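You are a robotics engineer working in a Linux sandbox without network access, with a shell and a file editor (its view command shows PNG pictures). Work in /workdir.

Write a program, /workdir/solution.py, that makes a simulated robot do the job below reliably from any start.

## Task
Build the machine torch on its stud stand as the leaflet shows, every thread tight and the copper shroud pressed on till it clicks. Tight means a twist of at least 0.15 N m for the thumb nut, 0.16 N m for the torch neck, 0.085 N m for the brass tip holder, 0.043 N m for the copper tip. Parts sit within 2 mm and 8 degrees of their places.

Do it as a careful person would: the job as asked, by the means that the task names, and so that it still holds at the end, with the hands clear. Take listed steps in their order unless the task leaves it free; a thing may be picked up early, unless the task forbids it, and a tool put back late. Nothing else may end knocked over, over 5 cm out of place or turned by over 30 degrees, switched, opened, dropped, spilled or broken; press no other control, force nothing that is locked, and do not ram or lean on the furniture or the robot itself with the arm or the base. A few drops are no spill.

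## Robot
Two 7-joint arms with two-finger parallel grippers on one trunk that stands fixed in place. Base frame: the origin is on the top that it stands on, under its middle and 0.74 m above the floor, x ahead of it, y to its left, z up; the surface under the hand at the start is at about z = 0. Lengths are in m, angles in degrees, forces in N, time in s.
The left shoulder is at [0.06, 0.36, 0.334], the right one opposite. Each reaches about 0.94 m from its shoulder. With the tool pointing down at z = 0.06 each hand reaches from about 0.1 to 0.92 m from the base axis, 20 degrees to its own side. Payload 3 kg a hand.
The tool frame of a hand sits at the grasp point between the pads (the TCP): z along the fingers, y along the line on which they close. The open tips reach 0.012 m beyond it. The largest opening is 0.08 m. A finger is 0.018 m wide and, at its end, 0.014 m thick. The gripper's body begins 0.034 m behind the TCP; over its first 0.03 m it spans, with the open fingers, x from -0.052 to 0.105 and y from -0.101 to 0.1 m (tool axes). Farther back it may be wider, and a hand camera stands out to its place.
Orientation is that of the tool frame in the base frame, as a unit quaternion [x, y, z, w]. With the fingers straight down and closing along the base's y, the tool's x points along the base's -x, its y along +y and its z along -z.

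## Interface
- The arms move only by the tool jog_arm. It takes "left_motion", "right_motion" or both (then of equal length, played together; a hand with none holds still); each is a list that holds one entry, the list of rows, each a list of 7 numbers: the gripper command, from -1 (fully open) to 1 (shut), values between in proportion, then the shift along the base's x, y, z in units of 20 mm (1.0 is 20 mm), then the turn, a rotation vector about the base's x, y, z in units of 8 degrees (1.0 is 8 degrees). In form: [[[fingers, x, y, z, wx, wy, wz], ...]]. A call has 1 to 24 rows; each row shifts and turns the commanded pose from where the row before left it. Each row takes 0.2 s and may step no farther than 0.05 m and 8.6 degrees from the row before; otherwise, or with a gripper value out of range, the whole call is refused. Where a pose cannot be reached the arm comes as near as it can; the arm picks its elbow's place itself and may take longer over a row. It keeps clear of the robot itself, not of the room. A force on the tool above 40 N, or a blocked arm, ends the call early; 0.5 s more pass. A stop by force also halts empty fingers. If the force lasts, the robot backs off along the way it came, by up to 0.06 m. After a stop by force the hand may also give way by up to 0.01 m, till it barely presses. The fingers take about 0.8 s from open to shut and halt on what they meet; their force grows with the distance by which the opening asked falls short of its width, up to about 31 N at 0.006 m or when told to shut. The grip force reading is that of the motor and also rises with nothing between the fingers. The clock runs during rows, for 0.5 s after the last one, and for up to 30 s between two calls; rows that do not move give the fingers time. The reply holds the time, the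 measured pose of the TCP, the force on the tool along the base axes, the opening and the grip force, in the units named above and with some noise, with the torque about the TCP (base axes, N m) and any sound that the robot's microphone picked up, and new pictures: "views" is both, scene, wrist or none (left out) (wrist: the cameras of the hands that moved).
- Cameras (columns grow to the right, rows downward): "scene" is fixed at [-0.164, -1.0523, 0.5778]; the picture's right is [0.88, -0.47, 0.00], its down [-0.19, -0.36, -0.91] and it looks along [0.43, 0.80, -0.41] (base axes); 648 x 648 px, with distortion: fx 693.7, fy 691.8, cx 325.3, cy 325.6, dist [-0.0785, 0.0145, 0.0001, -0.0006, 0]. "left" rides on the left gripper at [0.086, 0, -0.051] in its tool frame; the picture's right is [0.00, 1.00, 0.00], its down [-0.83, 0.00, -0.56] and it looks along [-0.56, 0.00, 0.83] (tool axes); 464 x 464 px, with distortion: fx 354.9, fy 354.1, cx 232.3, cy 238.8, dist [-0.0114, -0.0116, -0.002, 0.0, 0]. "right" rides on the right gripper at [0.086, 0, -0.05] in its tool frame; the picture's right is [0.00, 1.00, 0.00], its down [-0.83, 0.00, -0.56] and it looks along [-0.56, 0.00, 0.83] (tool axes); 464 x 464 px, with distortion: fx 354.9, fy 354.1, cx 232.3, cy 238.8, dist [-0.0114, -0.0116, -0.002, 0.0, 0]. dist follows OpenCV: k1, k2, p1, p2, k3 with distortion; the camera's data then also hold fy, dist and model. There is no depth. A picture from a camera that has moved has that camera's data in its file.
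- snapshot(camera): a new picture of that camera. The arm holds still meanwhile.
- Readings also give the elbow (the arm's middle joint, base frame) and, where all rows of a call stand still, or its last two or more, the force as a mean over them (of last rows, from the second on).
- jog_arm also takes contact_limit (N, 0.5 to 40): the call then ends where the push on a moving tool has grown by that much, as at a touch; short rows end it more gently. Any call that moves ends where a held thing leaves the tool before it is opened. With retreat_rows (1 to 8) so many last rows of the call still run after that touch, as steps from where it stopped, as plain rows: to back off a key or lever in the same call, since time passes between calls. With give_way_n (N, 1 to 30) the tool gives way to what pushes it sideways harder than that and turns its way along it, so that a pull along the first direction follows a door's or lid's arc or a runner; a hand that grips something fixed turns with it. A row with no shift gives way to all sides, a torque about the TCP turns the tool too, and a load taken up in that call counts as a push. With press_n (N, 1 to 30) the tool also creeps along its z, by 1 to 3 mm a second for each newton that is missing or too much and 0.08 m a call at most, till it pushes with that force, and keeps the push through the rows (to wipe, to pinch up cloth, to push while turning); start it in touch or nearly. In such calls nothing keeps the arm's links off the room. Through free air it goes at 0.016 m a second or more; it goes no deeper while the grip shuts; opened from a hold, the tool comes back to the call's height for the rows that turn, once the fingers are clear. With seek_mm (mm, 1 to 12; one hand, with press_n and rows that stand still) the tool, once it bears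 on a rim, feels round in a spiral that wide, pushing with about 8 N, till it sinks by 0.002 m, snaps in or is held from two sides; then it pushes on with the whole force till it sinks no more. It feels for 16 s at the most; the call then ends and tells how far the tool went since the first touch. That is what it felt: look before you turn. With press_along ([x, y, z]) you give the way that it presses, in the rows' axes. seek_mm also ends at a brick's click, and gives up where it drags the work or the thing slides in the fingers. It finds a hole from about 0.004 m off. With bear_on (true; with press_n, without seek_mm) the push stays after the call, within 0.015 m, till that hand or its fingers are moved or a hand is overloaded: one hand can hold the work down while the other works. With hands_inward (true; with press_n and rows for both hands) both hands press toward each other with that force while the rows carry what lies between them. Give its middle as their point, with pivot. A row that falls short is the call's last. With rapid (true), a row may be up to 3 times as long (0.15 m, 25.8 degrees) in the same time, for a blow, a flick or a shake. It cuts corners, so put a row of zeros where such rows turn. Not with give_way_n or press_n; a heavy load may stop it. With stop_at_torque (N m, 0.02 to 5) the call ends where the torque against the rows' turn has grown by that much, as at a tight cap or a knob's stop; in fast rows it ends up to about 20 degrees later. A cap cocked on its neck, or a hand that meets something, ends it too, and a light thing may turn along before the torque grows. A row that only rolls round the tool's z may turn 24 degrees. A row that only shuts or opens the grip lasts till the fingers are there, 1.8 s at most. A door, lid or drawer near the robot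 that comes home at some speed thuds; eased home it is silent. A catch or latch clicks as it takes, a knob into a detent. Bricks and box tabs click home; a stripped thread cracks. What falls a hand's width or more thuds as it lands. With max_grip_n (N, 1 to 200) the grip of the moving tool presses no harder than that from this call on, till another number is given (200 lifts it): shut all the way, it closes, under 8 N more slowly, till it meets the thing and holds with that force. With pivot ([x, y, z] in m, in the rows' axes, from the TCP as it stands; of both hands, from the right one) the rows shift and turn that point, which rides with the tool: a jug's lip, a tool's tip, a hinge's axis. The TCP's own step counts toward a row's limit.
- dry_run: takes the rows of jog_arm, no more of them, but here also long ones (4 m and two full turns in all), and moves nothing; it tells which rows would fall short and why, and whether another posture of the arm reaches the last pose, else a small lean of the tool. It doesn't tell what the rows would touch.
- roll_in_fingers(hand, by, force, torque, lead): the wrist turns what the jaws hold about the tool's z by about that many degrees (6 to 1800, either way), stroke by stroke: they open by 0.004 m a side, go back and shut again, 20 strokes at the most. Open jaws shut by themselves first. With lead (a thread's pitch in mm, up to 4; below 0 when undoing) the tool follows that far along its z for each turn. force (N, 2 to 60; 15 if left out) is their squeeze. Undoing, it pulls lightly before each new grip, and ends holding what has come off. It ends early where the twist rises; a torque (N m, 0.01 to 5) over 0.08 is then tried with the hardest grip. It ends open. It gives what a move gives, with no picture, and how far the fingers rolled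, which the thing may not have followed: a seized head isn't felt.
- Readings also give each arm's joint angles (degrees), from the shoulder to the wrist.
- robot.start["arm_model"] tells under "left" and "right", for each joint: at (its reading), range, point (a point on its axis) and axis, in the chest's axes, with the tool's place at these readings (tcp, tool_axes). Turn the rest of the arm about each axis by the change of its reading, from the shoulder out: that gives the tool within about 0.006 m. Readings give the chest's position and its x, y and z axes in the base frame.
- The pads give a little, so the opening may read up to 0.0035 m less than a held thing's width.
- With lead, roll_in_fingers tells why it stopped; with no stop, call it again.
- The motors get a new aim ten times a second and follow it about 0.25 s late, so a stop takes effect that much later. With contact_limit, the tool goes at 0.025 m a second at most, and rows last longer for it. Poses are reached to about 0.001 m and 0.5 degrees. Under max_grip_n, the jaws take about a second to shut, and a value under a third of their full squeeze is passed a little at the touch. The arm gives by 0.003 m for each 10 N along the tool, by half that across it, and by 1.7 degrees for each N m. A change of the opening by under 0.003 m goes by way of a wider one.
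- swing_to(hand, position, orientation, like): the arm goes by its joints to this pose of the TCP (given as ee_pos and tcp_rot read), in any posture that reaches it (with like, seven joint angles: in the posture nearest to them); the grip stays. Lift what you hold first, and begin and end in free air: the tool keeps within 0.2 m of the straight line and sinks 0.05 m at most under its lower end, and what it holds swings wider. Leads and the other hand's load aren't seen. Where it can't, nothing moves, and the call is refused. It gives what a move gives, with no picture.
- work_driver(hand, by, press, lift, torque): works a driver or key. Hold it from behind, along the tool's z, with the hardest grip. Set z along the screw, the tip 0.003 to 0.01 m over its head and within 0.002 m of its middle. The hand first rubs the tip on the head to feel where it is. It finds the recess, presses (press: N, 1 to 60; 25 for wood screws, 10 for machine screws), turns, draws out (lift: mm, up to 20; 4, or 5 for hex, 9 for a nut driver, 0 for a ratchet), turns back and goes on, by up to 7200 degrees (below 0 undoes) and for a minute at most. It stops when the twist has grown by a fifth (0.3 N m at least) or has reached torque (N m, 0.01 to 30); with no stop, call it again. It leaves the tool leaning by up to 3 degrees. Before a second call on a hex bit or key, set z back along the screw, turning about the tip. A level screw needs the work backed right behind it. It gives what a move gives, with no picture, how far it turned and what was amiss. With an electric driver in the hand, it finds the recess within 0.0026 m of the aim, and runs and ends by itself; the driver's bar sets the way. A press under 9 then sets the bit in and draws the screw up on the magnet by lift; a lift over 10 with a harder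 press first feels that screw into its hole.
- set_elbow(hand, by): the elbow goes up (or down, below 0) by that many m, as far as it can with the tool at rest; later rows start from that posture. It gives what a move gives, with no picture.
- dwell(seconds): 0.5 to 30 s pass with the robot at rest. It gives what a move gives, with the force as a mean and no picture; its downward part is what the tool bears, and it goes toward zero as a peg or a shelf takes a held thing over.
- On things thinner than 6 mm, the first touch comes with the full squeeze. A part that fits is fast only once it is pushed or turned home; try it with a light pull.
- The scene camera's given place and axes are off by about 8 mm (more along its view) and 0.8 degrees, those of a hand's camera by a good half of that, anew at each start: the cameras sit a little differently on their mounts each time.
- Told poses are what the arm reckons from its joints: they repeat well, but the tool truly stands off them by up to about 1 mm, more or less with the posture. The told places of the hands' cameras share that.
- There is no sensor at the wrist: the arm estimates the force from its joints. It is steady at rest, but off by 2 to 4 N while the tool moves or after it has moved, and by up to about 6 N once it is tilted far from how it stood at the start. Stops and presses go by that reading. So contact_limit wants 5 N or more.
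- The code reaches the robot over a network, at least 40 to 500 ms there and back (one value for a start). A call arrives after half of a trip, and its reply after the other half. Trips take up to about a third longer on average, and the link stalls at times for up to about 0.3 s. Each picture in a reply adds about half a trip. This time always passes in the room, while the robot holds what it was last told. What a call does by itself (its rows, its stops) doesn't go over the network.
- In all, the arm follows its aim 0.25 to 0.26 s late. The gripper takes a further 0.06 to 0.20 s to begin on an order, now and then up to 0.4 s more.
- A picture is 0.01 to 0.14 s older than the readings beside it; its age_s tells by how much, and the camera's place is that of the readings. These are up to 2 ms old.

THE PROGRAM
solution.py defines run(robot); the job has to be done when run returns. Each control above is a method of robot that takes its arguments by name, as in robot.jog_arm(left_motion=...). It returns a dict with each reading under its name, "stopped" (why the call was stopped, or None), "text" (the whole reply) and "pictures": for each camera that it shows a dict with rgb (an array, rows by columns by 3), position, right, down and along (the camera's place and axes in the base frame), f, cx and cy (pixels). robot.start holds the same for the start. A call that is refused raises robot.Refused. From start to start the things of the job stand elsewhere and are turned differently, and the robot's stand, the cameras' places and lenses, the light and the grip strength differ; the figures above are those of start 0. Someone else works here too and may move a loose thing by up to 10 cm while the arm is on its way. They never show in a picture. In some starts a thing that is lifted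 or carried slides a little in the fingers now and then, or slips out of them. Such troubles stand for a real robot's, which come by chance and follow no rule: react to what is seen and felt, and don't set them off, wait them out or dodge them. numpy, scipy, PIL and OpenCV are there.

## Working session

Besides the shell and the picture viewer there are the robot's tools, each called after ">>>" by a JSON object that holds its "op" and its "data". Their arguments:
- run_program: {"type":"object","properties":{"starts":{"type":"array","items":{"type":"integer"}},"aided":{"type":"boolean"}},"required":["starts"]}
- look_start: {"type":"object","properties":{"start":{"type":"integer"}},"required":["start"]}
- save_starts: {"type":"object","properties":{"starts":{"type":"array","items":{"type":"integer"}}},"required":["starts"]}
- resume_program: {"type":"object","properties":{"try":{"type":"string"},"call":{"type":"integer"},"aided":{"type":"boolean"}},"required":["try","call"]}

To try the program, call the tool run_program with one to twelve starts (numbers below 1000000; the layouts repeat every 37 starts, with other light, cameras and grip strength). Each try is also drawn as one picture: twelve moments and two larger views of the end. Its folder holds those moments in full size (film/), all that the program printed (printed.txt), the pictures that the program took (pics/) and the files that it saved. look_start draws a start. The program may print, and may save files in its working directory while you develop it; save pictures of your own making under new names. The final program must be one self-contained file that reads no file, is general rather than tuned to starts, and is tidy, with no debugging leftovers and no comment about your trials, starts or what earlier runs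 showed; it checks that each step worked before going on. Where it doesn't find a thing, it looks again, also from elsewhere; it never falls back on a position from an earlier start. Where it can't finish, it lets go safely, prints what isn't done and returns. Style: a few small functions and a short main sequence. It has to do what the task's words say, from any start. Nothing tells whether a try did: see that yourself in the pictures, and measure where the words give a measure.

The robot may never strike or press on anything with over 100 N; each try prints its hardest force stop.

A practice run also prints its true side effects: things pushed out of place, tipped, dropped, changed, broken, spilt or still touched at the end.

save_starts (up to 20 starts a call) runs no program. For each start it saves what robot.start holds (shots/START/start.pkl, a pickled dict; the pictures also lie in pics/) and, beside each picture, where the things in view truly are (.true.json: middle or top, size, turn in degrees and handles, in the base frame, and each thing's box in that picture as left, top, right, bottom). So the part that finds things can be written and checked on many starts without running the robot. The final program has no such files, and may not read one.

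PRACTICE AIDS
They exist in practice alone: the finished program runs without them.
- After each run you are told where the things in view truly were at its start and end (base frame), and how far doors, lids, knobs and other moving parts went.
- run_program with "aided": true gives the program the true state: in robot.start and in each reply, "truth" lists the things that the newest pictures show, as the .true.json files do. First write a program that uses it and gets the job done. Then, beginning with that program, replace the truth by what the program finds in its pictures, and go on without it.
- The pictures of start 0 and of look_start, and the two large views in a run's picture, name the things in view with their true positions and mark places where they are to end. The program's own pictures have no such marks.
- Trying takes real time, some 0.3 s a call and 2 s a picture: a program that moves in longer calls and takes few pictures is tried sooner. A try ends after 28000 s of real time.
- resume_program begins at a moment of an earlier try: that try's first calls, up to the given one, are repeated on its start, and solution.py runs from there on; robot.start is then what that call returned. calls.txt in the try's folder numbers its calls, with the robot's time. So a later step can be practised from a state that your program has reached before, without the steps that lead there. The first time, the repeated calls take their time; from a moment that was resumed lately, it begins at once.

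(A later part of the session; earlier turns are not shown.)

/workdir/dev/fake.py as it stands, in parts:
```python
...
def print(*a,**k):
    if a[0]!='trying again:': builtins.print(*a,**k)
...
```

View /workdir/runs/027_start24/film.png

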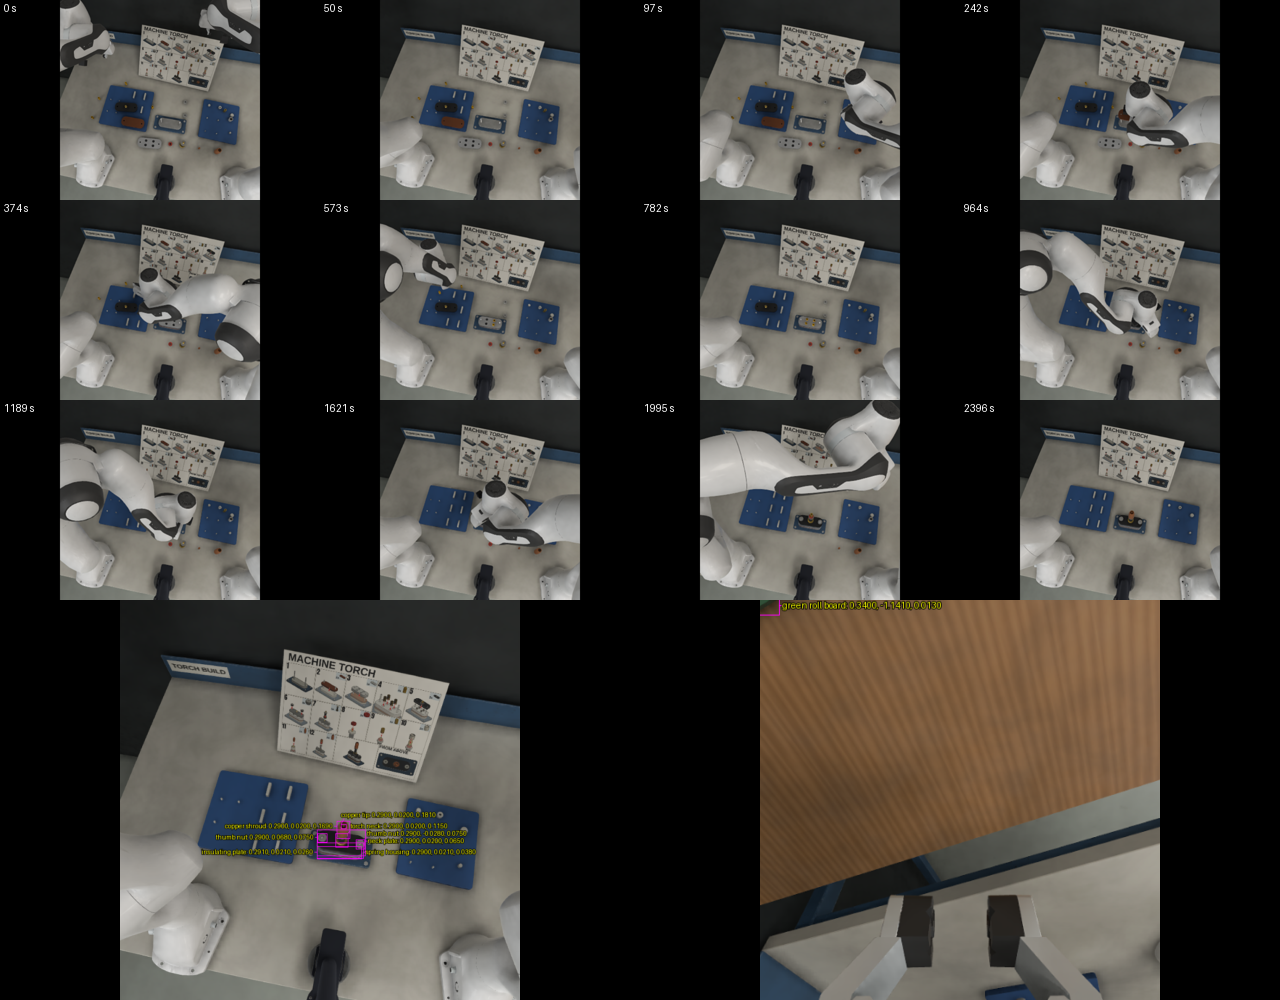

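```bash
cd /workdir; grep -v "^#" runs/027_start24/log.txt | cut -c1-170 | grep -v refresh | head -330
```

```text
CHECKPOINT clear_the_stand  cpu=40 93
  THING leaflet 0.0 [674.3  38.5  92.6] 120
  THING robot's foot 0.0 [ 59.9 359.9  50. ] 0
  THING robot's foot 0.0 [  59.9 -360.1   50. ] 0
  THING stand 0.91 [290.4  21.1  41.2] 0
  THING neck board 0.85 [ 355.  -241.2   10.8] 0
  THING plate board 0.66 [342.5 270.   12.3] 0
  THING spring housing 0.75 [170.4 108.1   7.6] 0
  THING insulating plate 0.73 [260.4 216.2  23. ] 0
  THING neck plate 0.59 [335.2 270.   30.9] 0
  THING copper shroud 0.81 [ 189.5 -239.6   28.9] 0
  THING torch neck 0.75 [190.8 -59.2  41.5] 0
  THING gas diffuser 0.92 [ 369.8 -297.    21.6] 0
  THING brass tip holder 0.9 [ 413.8 -262.4   23.8] 0
  THING insulator ring 0.82 [186.1   2.    3.7] 0
  THING copper tip 0.78 [ 189.3 -146.4   14.2] 0
  THING die spring 0.64 [367.1 131.1  11.7] 0
  THING die spring 0.62 [248.8 442.1  11.6] 0
  THING die spring 0.62 [365.  439.5  11.5] 0
  THING die spring 0.58 [484.8 312.2  11.6] 0
  THING thumb nut 0.57 [430.3 -43.5   6.9] 0
  THING thumb nut 0.53 [352.5 -51.3   6.7] 0
CHECKPOINT mount insulating plate cpu=52 93
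PICK insulating plate right 3.3 0.0 [-14.   0.  10.] 0
   home_in 0.85 0.88 [-0.6 -0.1 -0.7] [-0.  -0.   0.1]
   home_in 0.86 0.88 [-0.5 -0.1 -0.7] [-0.  -0.   0.1]
   check_grip 0.64 0.4 [-0.  -0.3 -0.2] [ 0.   0.2 -0.2]
PUT insulating plate right [ 56.   6.   2. 150.  -0.  24. -32.]
   check_grip 0.72 0.9 [-0.   0.   0.6] [-0.  -0.3  0.2]
   aim 2 0.62 [ 0.1 -0.7  0.5] [-0.    0.   -0.06]
   check_grip 0.68 0.2 [-0.  0.  0.] [-0.1 -0.2  0.1]
   aim 3 0.61 [ 0.1 -0.7  0.6] [-0.    0.   -0.06]
   lower 2.8 of 62.8 [0.2 0.1]
   in place 0.86 [0.2 0.1 0.7] 0.2 rival 0.8 [0.1 0.4 0.4] 0
CHECKPOINT mount spring housing cpu=55 144
PICK spring housing right 1.9 0.0 [-14.   0.  15.] 0
   home_in 0.78 0.79 [-0.  -0.2  0.4] [ 0. -0. -0.]
   home_in 0.75 0.67 [-0.1 -0.2  0.2] [ 0.  -0.  -0.1]
   check_grip 0.71 0.7 [-0.   0.2  0.6] [-0.1 -0.1  0.2]
PUT spring housing right [ 56.   5.   2. 150.  -1.  25. -31.]
   check_grip 0.46 0.1 [-0.  -0.6  0.1] [-0.  -0.1  0.1]
   aim 2 0.5 [ 0.1 -0.8  1.3] [-0.   0.  -0.1]
   check_grip 0.41 0.5 [-0.  -0.  -0.4] [-0.  0.  0.]
   aim 3 0.58 [ 0.1 -0.8  1.2] [-0.    0.   -0.09]
   lower 31.5 of 54.9 [-0.1 -0.3]
   check_grip 0.3 0.5 [-0.   0.3 -0.2] [-0.   0.3  0. ]
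   sought 0.4 [ 0.6 -1.4]
   in place 0.61 [ 0.8 -0.1 -0.6] 0.1 rival 0.24 [ 0.4 -4.7  1.6] 9
CHECKPOINT mount die spring cpu=59 187
PICK die spring right 1.6 0.0 [ 0.  0. 28.] 0
   home_in 0.65 0.64 [-0.1 -0.  -0.3] [ 0.  -0.  -0.1]
   home_in 0.63 0.63 [-0.1 -0.   0.8] [ 0.  -0.  -0.1]
   check_grip 0.59 1.4 [-0.6  1.   1. ] [-0.5 -3.4 -0. ]
PUT die spring right [ 52.   3.   4. 150.  -1.  27.  12.]
   check_grip 0.68 4.7 [-1.6 -0.5  3.7] [ 0.1 -8.8  0. ]
   aim 2 0.45 [ 0.6 -1.6  1.6] [-0.   -0.    0.11]
   check_grip 0.7 0.5 [ 0.3  0.  -0. ] [ 0.   1.2 -0. ]
   aim 3 0.46 [ 0.6 -1.7  1.4] [ 0.   -0.    0.09]
   lower 9.7 of 11.8 [-0.1  0.4]
   check_grip 0.33 1.2 [ 0.6 -0.1  0.4] [-0.   2.6  0. ]
   sought -2.8 [2.2 2.8]
   in place 0.7 [-0.3  0.1 -3.6] 1.8 rival 0.72 [-3.3 -2.8 13.3] 31
   in place 0.62 [-0.8 -0.4  0.2] 0.2 rival 0.36 [-3.8 -2.2 11.2] 43
CHECKPOINT mount die spring cpu=63 232
PICK die spring left 5.6 170.0 [ 0.7  0.  -3.9] 10
   home_in 0.63 0.61 [ 1.3 -0.3 -0.2] [-0.   0.  -0.1]
   home_in 0.61 0.6 [ 1.2 -0.3  0.1] [ 0.   0.  -0.2]
   check_grip 0.52 2.1 [-0.5  1.6  1.7] [-0.2 -3.5  0. ]
MISHAP the hand finds no way to set the die spring down
   lower -1.4 of 0 [ 0.1 -0.1]
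PICK die spring left 3.4 0.0 [ 0.  0. 25.] 0
   home_in 0.63 0.63 [0.6 0.1 0.1] [ 0.   0.  -0.1]
   home_in 0.58 0.54 [ 0.6  0.4 -0.3] [ 0.   0.  -0.2]
   check_grip 0.47 1.1 [-0.4  0.4 -0.5] [-0.3 -3.3 -0. ]
PUT die spring left [ 38.   2.  20. 153.  -1.  26.  29.]
   check_grip 0.62 2.8 [-1.1  0.9  1.3] [ 0.  -8.5  0. ]
   aim 2 0.51 [ 0.3 -0.6  0.7] [ 0.    0.   -0.13]
   check_grip 0.66 0.3 [ 0.1  0.5 -0.2] [ 0.   0.7 -0. ]
   aim 3 0.46 [ 0.4 -0.5  0.9] [ 0.    0.   -0.16]
   lower 9.5 of 11.8 [-0.1 -0.7]
   check_grip 0.45 1.4 [ 0.6 -0.1  0.8] [-0.1  3.9 -0. ]
   sought 0.3 [3.1 0.3]
   in place 0.69 [ 0.3  0.9 -2.8] 4.6 rival 0.65 [-0.7  2.1 10.4] 29
   in place 0.6 [0.5 0.9 0.3] 0.4 rival 0.39 [6.2 0.6 5.1] 90
CHECKPOINT mount die spring cpu=69 307
PICK die spring left 1.4 0.0 [ 0.  0. 25.] 0
   home_in 0.67 0.7 [0.  0.3 0. ] [-0.  0. -0.]
   home_in 0.37 0.0 [0.  0.3 0.1] [-0.  0. -0.]
MISHAP the die spring is not where it was
MISHAP the die spring is not where it was
PICK die spring left 2.0 0.0 [ 0.  0. 25.] 0
   home_in 0.57 0.53 [-0.5  1.2  0.4] [-0.  -0.   0.1]
   home_in 0.62 0.62 [-0.6  1.3 -0.7] [-0.  -0.   0.1]
   check_grip 0.54 4.6 [-1.7  1.1  1.5] [  0.2 -13.6  -0. ]
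PUT die spring left [ 50.   1.   6. 150. -17.  39. -35.]
   check_grip 0.59 0.7 [-0.3  0.2 -0.1] [ 0.  -1.8  0. ]
   aim 2 0.42 [ 0.6  0.3 -0. ] [ 0.  -0.   0.2]
   check_grip 0.65 0.6 [-0.1 -0.1  0.4] [ 0.2 -1.   0. ]
   aim 3 0.39 [ 0.6 -0.   0. ] [0.   0.   0.16]
   lower 10.2 of 11.8 [-0.2 -0. ]
   check_grip 0.52 2.1 [-0.7  0.1  1.2] [-0.1 -5.5 -0. ]
   sought 0.2 [-0.4 -3.9]
   in place 0.76 [-0.2 -0.   0.4] 1.1 rival 0.61 [ 1.2  5.6 18.6] 14
CHECKPOINT mount die spring cpu=77 365
PICK die spring left 1.6 0.0 [ 0.  0. 25.] 0
   home_in 0.61 0.62 [-0.6  0.5  1.1] [ 0.  -0.  -0.2]
   home_in 0.63 0.56 [-0.5  0.6 -0.9] [ 0.  -0.  -0.2]
   check_grip 0.58 2.8 [-1.1  1.6 -0.8] [-0.2 -8.3  0. ]
HANDOVER [  27.   30.    1.  132.   98.  138. -193.] [  26.  -57.   28.  162.   30.   38. -145.] 0.0 [ 0.  0. 28.]
   check_grip 0.6 0.8 [-0.4 -0.2 -0.5] [ 0.1 -2.  -0. ]
   home_in 0.57 0.56 [-0.4 -0.2 -2.2] [ 3.8 -0.9  5.6]
   home_in 0.62 0.59 [ 0.1  0.2 -2.7] [ 4.2 -2.   4.4]
   check_grip 0.59 2.7 [-1.4 -0.  -0.4] [ 0.1 -6.3 -0. ]
PUT die spring right [  50.    5.   11.  150.  -13.   21. -138.]
   check_grip 0.72 3.4 [-1.4 -0.4  2.3] [ 0.2 -8.3  0. ]
   aim 2 0.5 [-0.2 -0.   1.1] [-0.    0.    0.44]
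   check_grip 0.65 0.7 [0.4 0.3 0. ] [-0.4  1.6  0. ]
   aim 3 0.49 [-0.2 -0.   1. ] [-0.    0.    0.45]
   lower 8.2 of 11.8 [-0.2 -0.1]
   check_grip 0.46 2.8 [ 0.1 -0.4 -2.6] [0.  1.6 0. ]
   sought 5.1 [-2.8 -4.9]
   lower 4.5
   check_grip 0.42 0.6 [-0.3 -0.1 -0.2] [ 0.  -1.6 -0. ]
   sought 0.2 [-4.9 -2.2]
   in place 0.65 [-0.   0.3 -2.2] 0.9 rival 0.58 [ 2.6  2.1 11.1] 20
CHECKPOINT mount neck plate cpu=82 438
PICK neck plate right 1.6 0.0 [ 0.  0. 21.] 0
   home_in 0.66 0.64 [-0.  -0.6 -0.3] [0.  0.  0.1]
   home_in 0.63 0.6 [-0.1 -0.6 -0.2] [0.  0.  0.1]
   check_grip 0.38 0.5 [-0.  -1.1 -0.4] [-0.1 -0.   0. ]
PUT neck plate right [ 55.   6.   4. 148.  -1.  27. -30.]
   check_grip 0.44 3.9 [-0.   0.3  3.7] [ 0.  -0.2  0.1]
   aim 2 0.44 [ 0.2 -0.8  0.7] [-0.    0.   -0.23]
   check_grip 0.56 0.3 [-0.   0.  -0.2] [-0.1  0.  -0.1]
   aim 3 0.57 [ 0.3 -0.7  0.8] [-0.  -0.  -0.2]
   lower 0.3 of 38.7 [0.  0.2]
   in place 0.49 [0.1 0.1 0.4] 0.4 rival 0.48 [ 0.1  1.  -0.9] 0
CHECKPOINT mount thumb nut cpu=88 489
PICK thumb nut right 0.9 0.0 [ 0.   0.  15.8] 0
   home_in 0.52 0.48 [-0.1  0.1  0.2] [ 0. -0.  0.]
   home_in 0.53 0.55 [-0.   0.1  0.1] [ 0. -0. -0.]
   check_grip 0.55 1.8 [ 0.2 -0.9 -1. ] [0.  4.5 0. ]
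PUT thumb nut right [  52.    2.    3.  153.    1.   29. -171.]
   check_grip 0.46 3.3 [0.  0.  3.2] [-0.  -0.8 -0. ]
   aim 2 0.38 [ 0.3 -0.7  0.9] [-0.   -0.   -0.07]
   check_grip 0.55 0.8 [0.1 0.8 0.5] [-0.1  1.3 -0. ]
   aim 3 0.39 [ 0.2 -0.6  0.8] [-0.   -0.   -0.11]
   lower 0.2 of 10.4 [-0.9  0.3]
   in place 0.51 [ 0.  -0.   0.2] 1.3 rival 0.5 [-11.7 -11.   -4.9] 81
   home_in 0.47 0.36 [ 0.5  0.9 -0.8] [ 0.  -0.  -0.2]
   home_in 0.44 0.39 [ 0.4  0.9 -1.1] [-0.  -0.  -0.3]
   come_down [ 38.  13.  19. 146. -12.  22.  82.] height 5.07 base 0.43 [1.  0.6 0.1]
   stroke 240 height 4.67 0.51 [ 40.  13.  17. 146. -10.  22.  81.]
   stroke 240 height 3.91 0.46 [ 40.  13.  17. 147. -10.  21.  81.]
   stroke 240 height 3.34 0.46 [ 41.  13.  16. 147. -10.  21.  82.]
   stroke 240 height 2.76 0.48 [ 42.  13.  16. 147. -10.  21.  81.]
   stroke 240 height 1.91 0.43 [ 42.  13.  16. 147. -10.  21.  81.]
   stroke 240 height 1.49 0.45 [ 42.  14.  15. 147. -10.  20.  81.]
   stroke 240 height 0.81 0.44 [ 43.  14.  15. 147.  -9.  20.  81.]
   stroke 240 height 0.36 0.5 [ 43.  14.  14. 146. -10.  20.  81.]
   stroke 240 height -0.66 0.44 [ 44.  14.  14. 146.  -9.  20.  81.]
   stroke 240 height -0.59 0.46 [ 45.  14.  12. 146.  -9.  20.  81.]
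   twist 0.107 goal 0.22
   twist 0.173 goal 0.22
   twist 0.11 goal 0.22
   twist 0.21 goal 0.22
   twist 0.047 goal 0.22
   twist 0.153 goal 0.22
   twist 0.103 goal 0.22
   twist 0.157 goal 0.22
   twist 0.047 goal 0.22
   twist 0.213 goal 0.22
   twist 0.117 goal 0.22
   twist 0.093 goal 0.22
   twist -0.007 goal 0.22
   twist 0.247 goal 0.22
CHECKPOINT mount thumb nut cpu=96 763
PICK thumb nut left 2.6 10.0 [ 0.7  0.  15.7] 10
   home_in 0.45 0.36 [-0.1  0.3 -0.3] [-0.  -0.   0.1]
   home_in 0.44 0.42 [-0.3  0.5 -0.2] [ 0.   0.  -0.1]
   check_grip 0.49 0.7 [-0.   0.2  0.5] [-0.1 -1.   0. ]
PUT thumb nut left [ 50.  -1.   1. 155.   3.  36.   4.]
   check_grip 0.57 0.8 [0.  0.6 0.6] [ 0.1 -0.7  0. ]
   aim 2 0.41 [0.7 0.1 0.1] [-0.    0.   -0.35]
   check_grip 0.47 0.6 [0.  0.4 0.5] [-0.1 -0.5 -0. ]
   aim 3 0.39 [0.7 0.  0.3] [-0.    0.   -0.29]
   lower 0.4 of 10.4 [-0.6 -0.8]
   in place 0.47 [-0.2 -0.2 -1. ] 0.6 rival 0.26 [18.2  8.  -7.1] 88
   home_in 0.35 0.26 [-0.7 -1.   0.5] [ 0. -0.  0.]
   home_in 0.32 0.28 [-0.9 -0.9  0.4] [ 0. -0. -0.]
   come_down [  69.   16.   -7.  140.    5.   24. -167.] height 5.01 base 0.32 [ 0.5 -0.6  1. ]
   stroke 240 height 4.57 0.37 [  68.   16.   -6.  140.    4.   24. -167.]
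   stroke 240 height 4.19 0.35 [  70.   16.   -8.  140.    5.   24. -167.]
   stroke 240 height 2.96 0.34 [  70.   16.   -7.  140.    5.   24. -167.]
   stroke 240 height 2.6 0.37 [  69.   17.   -7.  140.    5.   24. -167.]
   stroke 240 height 2.22 0.27 [  68.   17.   -6.  140.    4.   24. -166.]
   stroke 240 height 1.12 0.31 [  66.   17.   -4.  140.    3.   24. -166.]
   stroke 240 height 0.24 0.31 [  68.   17.   -5.  140.    3.   23. -166.]
   stroke 241 height -0.27 0.32 [  66.   17.   -4.  140.    3.   23. -166.]
   stroke 238 height -0.74 0.26 [  66.   17.   -4.  140.    3.   23. -165.]
   stroke 24 height -0.83 0.28 [  65.   17.   -3.  140.    2.   23. -164.]
   twist 0.023 goal 0.22
   twist 0.203 goal 0.22
   twist 0.16 goal 0.22
   twist 0.267 goal 0.22
CHECKPOINT mount torch neck cpu=103 926
PICK torch neck left 3.0 0.0 [ 0.   0.  69.4] 0
   home_in 0.64 0.58 [ 0.2 -0.2 -0.6] [ 0.  -0.  -0.3]
   home_in 0.59 0.61 [-0.1 -0.2 -0.4] [ 0.  -0.  -1.1]
   check_grip 0.61 0.4 [-0.1  0.1 -0.3] [ 0.  -0.2  0. ]
PUT torch neck left [  55.   -7.    0.  154.   -0.   33. -184.]
   check_grip 0.6 0.2 [-0.  -0.1  0. ] [ 0.  -0.2  0. ]
   aim 2 0.35 [ 0.5 -0.7 -0. ] [ 0.    0.   -0.18]
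   check_grip 0.58 0.7 [-0.   0.2 -0.6] [ 0.1 -0.1 -0. ]
   aim 3 0.33 [ 0.5 -0.5  0.4] [-0.    0.    0.29]
   lower -0.5 of 5.1 [-1.  -0.1]
   in place 0.62 [-0.2 -0.2 -0.4] 0.4 rival 0.61 [ 0.  -0.5  0.3] 0
   home_in 0.74 0.73 [ 0.  -0.1 -0.1] [ 0.  -0.  -0.2]
   home_in 0.74 0.71 [-0.  -0.1  0.1] [ 0.  -0.  -0.8]
   come_down [  71.    3.  -12.  148.    1.   29. -167.] height 4.4 base 0.29 [ 0.8 -1.   1.2]
   stroke 240 height 3.61 0.62 [  56.    3.    3.  148.   -0.   29. -166.]
   stroke 240 height 2.44 0.63 [  45.    3.   14.  148.   -1.   29. -166.]
   stroke 240 height 0.76 0.63 [  37.    3.   21.  148.   -2.   29. -164.]
   stroke 240 height -0.07 0.61 [  31.    4.   27.  148.   -3.   29. -164.]
   stroke 108 height -0.5 0.62 [  30.    4.   28.  148.   -4.   29. -163.]
   twist 0.253 goal 0.233
CHECKPOINT mount insulator ring cpu=109 1030
PICK insulator ring right 3.2 180.0 [ 0.  0. -5.] 0
   home_in 0.79 0.8 [-0.3 -0.   0.2] [ 0. -0.  0.]
   home_in 0.76 0.71 [-0.2 -0.1  0.1] [ 0.  -0.   0.1]
   check_grip 0.63 1.1 [ 0.2 -0.2 -0.3] [ 0.   4.3 -0. ]
PUT insulator ring right [ 58.  -4.   1. 147.   0.  37.  14.]
   check_grip 0.55 0.8 [-0.2 -0.  -0.2] [ 0.  -3.4  0. ]
   aim 2 0.59 [ 0.5 -0.8  1.4] [ 0. -0. -0.]
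   check_grip 0.65 1.4 [ 0.2  0.2 -0.6] [ 0.   4.4 -0. ]
   aim 3 0.56 [ 0.5 -0.8  1.6] [ 0.  0. -0.]
   lower -0.3 of 15.8 [0.  0.1]
   in place 0.76 [ 0.2 -0.2 -0.5] 1.0 rival 0.73 [ 1.   0.6 -2.1] 0
CHECKPOINT mount brass tip holder cpu=112 1076
PICK brass tip holder right 0.2 0.0 [ 0.  0. 19.] 0
   home_in 0.84 0.94 [ 0.  -0.   0.3] [ 0.  -0.  -0.8]
   home_in 0.89 0.91 [ 0.  -0.   0.2] [ 0. -0. -1.]
   check_grip 0.91 0.2 [-0.  -0.2  0.2] [ 0.1 -0.2 -0.1]
PUT brass tip holder right [  56.   -5.    3.  147.    0.   38. -121.]
   check_grip 0.87 0.9 [ 0.  -0.5  0.9] [ 0.2 -0.4 -0.1]
   aim 2 0.54 [ 0.7 -0.5  1.3] [ 0. -0. -0.]
   check_grip 0.88 0.6 [-0.   0.1  0.6] [ 0.2 -0.6 -0.1]
   aim 3 0.52 [ 0.6 -0.6  1.6] [ 0. -0. -0.]
   lower -0.5 of 3.1 [-0.2  0. ]
   in place 0.73 [ 0.   0.3 -0.5] 0.7 rival 0.76 [1.4 0.1 1.5] 0
   home_in 0.81 0.88 [-0.2  0.1 -0.8] [0. 0. 4.]
   home_in 0.81 0.86 [-0.2  0.1 -0.7] [0.  0.  5.3]
   come_down [  74.   -2.  -16.  147.   -1.   34. -186.] height 2.17 base 0.54 [ 0.6 -0.5  1.9]
   stroke 240 height 1.12 0.88 [  61.   -2.   -2.  148.    0.   34. -188.]
   stroke 280 height 0.47 0.86 [  50.   -1.    8.  148.    0.   34. -187.]
   stroke 279 height -0.41 0.87 [  44.   -1.   15.  148.    1.   34. -188.]
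   stroke 228 height -1.24 0.87 [  40.   -1.   19.  148.    1.   33. -188.]
   stroke 265 height -1.39 0.89 [  37.   -1.   22.  148.    1.   33. -188.]
   twist 0.08 goal 0.136
   twist 0.057 goal 0.136
   twist 0.167 goal 0.136
CHECKPOINT mount gas diffuser cpu=117 1220
PICK gas diffuser left 1.3 0.0 [ 0.  0. 17.] 0
   home_in 0.72 0.81 [ 0.6 -0.3 -0.2] [0.  0.  0.4]
   home_in 0.64 0.57 [ 0.5 -0.4  0. ] [0.  0.  0.5]
   check_grip 0.5 0.5 [ 0.  -0.1  0.3] [ 0.1  1.2 -0. ]
PUT gas diffuser left [ 56. -12.  -0. 153.  -0.  40. -65.]
   check_grip 0.55 0.3 [-0.   0.8 -0.1] [-0.  -1.2 -0. ]
   aim 2 0.65 [ 1.3 -0.1  0.8] [ 0.    0.   -0.07]
   check_grip 0.6 0.5 [-0.   0.3 -0.4] [ 0.1 -0.8 -0. ]
   aim 3 0.6 [ 1.3 -0.1  0.8] [ 0.    0.   -0.09]
   lower 0.5 of 23.9 [ 0.2 -0.3]
   in place 0.45 [ 0.   0.  -0.4] 0.4 rival 0.32 [ 4.2 -7.5 23.1] 90
CHECKPOINT mount copper tip cpu=120 1265
PICK copper tip left 0.2 0.0 [ 0.   0.  19.7] 0
   home_in 0.72 0.71 [-0.4  0.  -0.4] [-0.  -0.   0.2]
   home_in 0.7 0.77 [-0.5 -0.1 -0. ] [ 0.  -0.   0.3]
   check_grip 0.79 0.6 [ 0.  -0.6 -0.4] [ 0.1 -2.3  0. ]
PUT copper tip left [ 55. -13.   1. 152.   0.  41. -79.]
   check_grip 0.74 0.5 [ 0.   0.7 -0.1] [ 0.2 -1.7 -0. ]
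   aim 2 0.57 [ 1.2 -0.3  0.4] [ 0. -0. -0.]
   check_grip 0.73 0.4 [-0.   0.  -0.1] [ 0.3  1.5 -0. ]
   aim 3 0.48 [ 1.2 -0.4  0.9] [ 0.  0. -0.]
   lower 0.0 of 3.3 [ 0.  -0.5]
   in place 0.92 [ 0.2 -0.2 -0.2] 0.3 rival 0.71 [1.5 1.2 2.4] 0
   home_in 0.86 0.88 [-0.8 -0.1 -0.1] [ 0.  -0.   0.1]
   home_in 0.86 0.87 [-0.7 -0.1 -0.1] [-0.  -0.   0.1]
   come_down [  70.   -4.  -11.  147.   -1.   37. -165.] height 1.52 base 0.63 [ 0.5 -0.5  1.5]
   stroke 240 height 0.52 0.85 [  59.   -4.   -1.  147.    0.   37. -166.]
   stroke 240 height 0.22 0.81 [  52.   -3.    7.  147.    1.   36. -167.]
   stroke 240 height -0.33 0.83 [  47.   -4.   12.  147.    2.   36. -168.]
   stroke 240 height -1.27 0.86 [  44.   -4.   15.  147.    2.   36. -168.]
   stroke 240 height -1.32 0.83 [  42.   -3.   17.  147.    2.   36. -168.]
   twist 0.05 goal 0.081
   twist 0.017 goal 0.081
   twist 0.03 goal 0.081
   twist 0.06 goal 0.081
   stroke 240 height -1.55 0.88 [  40.   -3.   19.  147.    2.   36. -168.]
   twist 0.19 goal 0.081
CHECKPOINT mount copper shroud cpu=125 1456
PICK copper shroud left 1.1 -10.0 [-0.7  0.  35.9] 10
   home_in 0.76 0.89 [ 0.2  0.3 -0.3] [0.  0.  0.2]
   home_in 0.77 0.84 [ 0.3  0.3 -0.3] [0.  0.  0.7]
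   check_grip 0.83 0.8 [0.2 1.4 0.1] [ 0.3 -1.2 -0. ]
PUT copper shroud left [  53.  -14.    0.  146.    9.   55. -133.]
   check_grip 0.6 0.8 [ 0.2 -0.3 -0.7] [0.2 0.1 0. ]
   aim 2 0.45 [ 0.7 -0.5  0.6] [ 0.  0. -0.]
   check_grip 0.64 1.0 [ 0.2 -0.2  0.1] [ 0.3 -1.4 -0. ]
   aim 3 0.46 [ 0.7 -0.5  0.7] [ 0.  0. -0.]
   lower 0.2 of 55.2 [-0.3 -0.6]
   in place 0.77 [ 0.  -0.3  0.3] 0.4 rival 0.5 [-1.  -0.4 -0.8] 0
END cpu=128
```

```bash
cd /workdir; cat > dev/tm.py <<'E'
import re,sys,glob,collections
run=glob.glob(f'/workdir/runs/{sys.argv[1]}*')[0]
S=collections.defaultdict(lambda:[0,0,0]); pt=prt=0
for l in open(run+'/log.txt'):
    m=re.match(r'#(\d+) t=(\S+) rt=(\d+) (\w+) (.*)',l)
    if not m: continue
    t=float(m[2]) if m[2]!='None' else pt; rt=int(m[3]); k=m[4]
    if k=='jog_arm':
        n=int(re.search(r"'(\d+)x",l)[1]); row=eval(re.search(r"x(\[.*?\])",l)[1])
        k+=' fingers' if not any(row[1:]) else ' roll' if abs(row[6])>2 else ' small roll' if n==1 and abs(abs(row[6])-.625)<.01 else ' contact' if 'contact' in l else ' move'
        if 'press_n' in l: k='press'
    S[k][0]+=1; S[k][1]+=t-pt; S[k][2]+=rt-prt; pt,prt=t,rt
for k,v in S.items(): print(f'{k:22s} n={v[0]:4d} sim={v[1]:6.0f} real={v[2]:6.0f}')
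E
python3 dev/tm.py 027; for r in runs/0*; do echo $r $(stat -c '%w' $r/log.txt 2>/dev/null| cut -c12-19) $(stat -c '%y' $r/log.txt 2>/dev/null| cut -c12-19) $(grep "^#" $r/log.txt 2>/dev/null| tail -1 | cut -c1-30); done | tail -60; nproc; free -g
```

```text
swing_to               n= 328 sim=   940 real=   942
snapshot               n= 265 sim=     0 real=   379
jog_arm fingers        n= 410 sim=   571 real=   905
jog_arm move           n= 219 sim=   329 real=   348
jog_arm contact        n=  64 sim=   135 real=   153
press                  n=   7 sim=    53 real=   130
jog_arm roll           n=  71 sim=   212 real=   398
jog_arm small roll     n= 140 sim=   155 real=   448
runs/008_start24 18:54:00 18:55:59 #111 t=None rt=119 snapshot {'
runs/009_start24 18:59:05 19:05:07 #248 t=412.6 rt=362 jog_arm {'
runs/010_start24 19:11:10 19:13:38 #298 t=509.4 rt=148 jog_arm {'
runs/011_start24 19:16:52 19:19:29 #318 t=None rt=156 snapshot {'
runs/012_start24 19:22:06 19:24:24 #360 t=None rt=138 snapshot {'
runs/013_start24 19:27:24 19:32:03 #436 t=None rt=280 snapshot {'
runs/014_start24 19:36:27 19:40:06 #420 t=None rt=219 snapshot {'
runs/015_start24 19:43:00 19:46:45 #424 t=784.9 rt=225 jog_arm {'
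runs/016_start24 19:51:44 20:01:03 #- swing_to left[78, 32, 0, 11
runs/017_start24 20:13:02 20:13:02
runs/018_start24 20:14:15 20:14:50 #641 t=None rt=35 snapshot {'c
runs/019_start24 20:16:41 20:20:20 #702 t=1210.4 rt=220 jog_arm {
runs/020_start0 20:24:23 20:28:53 #90 t=None rt=270 snapshot {'c
runs/020_start1 20:24:57 20:29:24 #94 t=None rt=267 snapshot {'c
runs/020_start10 20:24:16 20:29:04 #94 t=None rt=288 snapshot {'c
runs/020_start27 20:24:23 20:29:26 #93 t=None rt=303 snapshot {'c
runs/020_start31 20:25:10 20:29:40 #93 t=None rt=271 snapshot {'c
runs/020_start34 20:24:17 20:28:44 #92 t=None rt=267 snapshot {'c
runs/020_start35 20:24:58 20:29:17 #92 t=None rt=260 snapshot {'c
runs/020_start8 20:25:00 20:29:18 #91 t=None rt=258 snapshot {'c
runs/021_start24 20:36:01 20:37:38 #726 t=1245.9 rt=97 jog_arm {'
runs/022_start24 20:41:10 20:42:41 #717 t=None rt=91 dry_run {'ri
runs/023_start0 21:12:18 21:15:02 #81 t=None rt=164 snapshot {'c
runs/023_start1 21:12:40 21:15:41 #88 t=None rt=181 snapshot {'c
runs/023_start10 21:12:13 21:15:10 #85 t=None rt=177 snapshot {'c
runs/023_start11 21:12:50 21:15:56 #87 t=None rt=185 snapshot {'c
runs/023_start2 21:13:25 21:15:52 #84 t=None rt=147 snapshot {'c
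runs/023_start3 21:13:17 21:15:53 #89 t=None rt=155 snapshot {'c
runs/023_start4 21:13:23 21:16:02 #84 t=None rt=159 snapshot {'c
runs/023_start5 21:12:16 21:15:08 #87 t=None rt=171 snapshot {'c
runs/023_start6 21:12:18 21:15:21 #88 t=None rt=183 snapshot {'c
runs/023_start7 21:13:15 21:15:50 #87 t=None rt=155 snapshot {'c
runs/023_start8 21:12:44 21:15:32 #85 t=None rt=167 snapshot {'c
runs/023_start9 21:12:54 21:15:39 #87 t=None rt=165 snapshot {'c
runs/024_start12 21:27:19 21:29:31 #89 t=None rt=132 snapshot {'c
runs/024_start13 21:27:22 21:29:29 #87 t=None rt=127 snapshot {'c
runs/024_start14 21:27:19 21:29:43 #88 t=None rt=143 snapshot {'c
runs/024_start16 21:27:01 21:29:29 #85 t=None rt=148 snapshot {'c
runs/024_start17 21:27:01 21:29:32 #90 t=None rt=151 snapshot {'c
runs/024_start19 21:27:45 21:30:06 #85 t=None rt=141 snapshot {'c
runs/024_start20 21:27:44 21:30:01 #89 t=None rt=137 snapshot {'c
runs/024_start21 21:27:23 21:29:44 #89 t=None rt=141 snapshot {'c
runs/024_start23 21:27:41 21:29:56 #88 t=None rt=135 snapshot {'c
runs/024_start26 21:27:00 21:29:28 #84 t=None rt=148 snapshot {'c
runs/024_start27 21:27:01 21:29:41 #88 t=None rt=160 snapshot {'c
runs/024_start29 21:27:38 21:30:09 #87 t=None rt=151 snapshot {'c
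runs/025_start15 21:33:01 21:35:17 #88 t=None rt=136 snapshot {'c
runs/025_start18 21:33:01 21:35:28 #90 t=None rt=147 snapshot {'c
runs/025_start22 21:33:19 21:35:47 #88 t=None rt=148 snapshot {'c
runs/025_start24 21:33:39 21:36:06 #89 t=None rt=148 snapshot {'c
runs/025_start25 21:33:19 21:35:34 #86 t=None rt=136 snapshot {'c
runs/025_start30 21:33:02 21:35:31 #87 t=None rt=149 snapshot {'c
runs/025_start31 21:33:41 21:35:58 #87 t=None rt=137 snapshot {'c
runs/025_start32 21:33:19 21:35:33 #83 t=None rt=134 snapshot {'c
runs/025_start33 21:33:01 21:35:21 #86 t=None rt=139 snapshot {'c
runs/025_start34 21:33:39 21:35:47 #89 t=None rt=128 snapshot {'c
runs/025_start35 21:33:17 21:35:25 #86 t=None rt=128 snapshot {'c
runs/025_start36 21:33:38 21:35:52 #88 t=None rt=134 snapshot {'c
runs/026_start24 22:25:14 22:34:53 #281 t=493.9 rt=579 swing_to r
runs/027_start24 00:07:41 01:09:24 #1504 t=2395.8 rt=3703 swing_t
2
               total        used        free      shared  buff/cache   available
Mem:               3           0           3           0           0           3
Swap:              0           0           0
```

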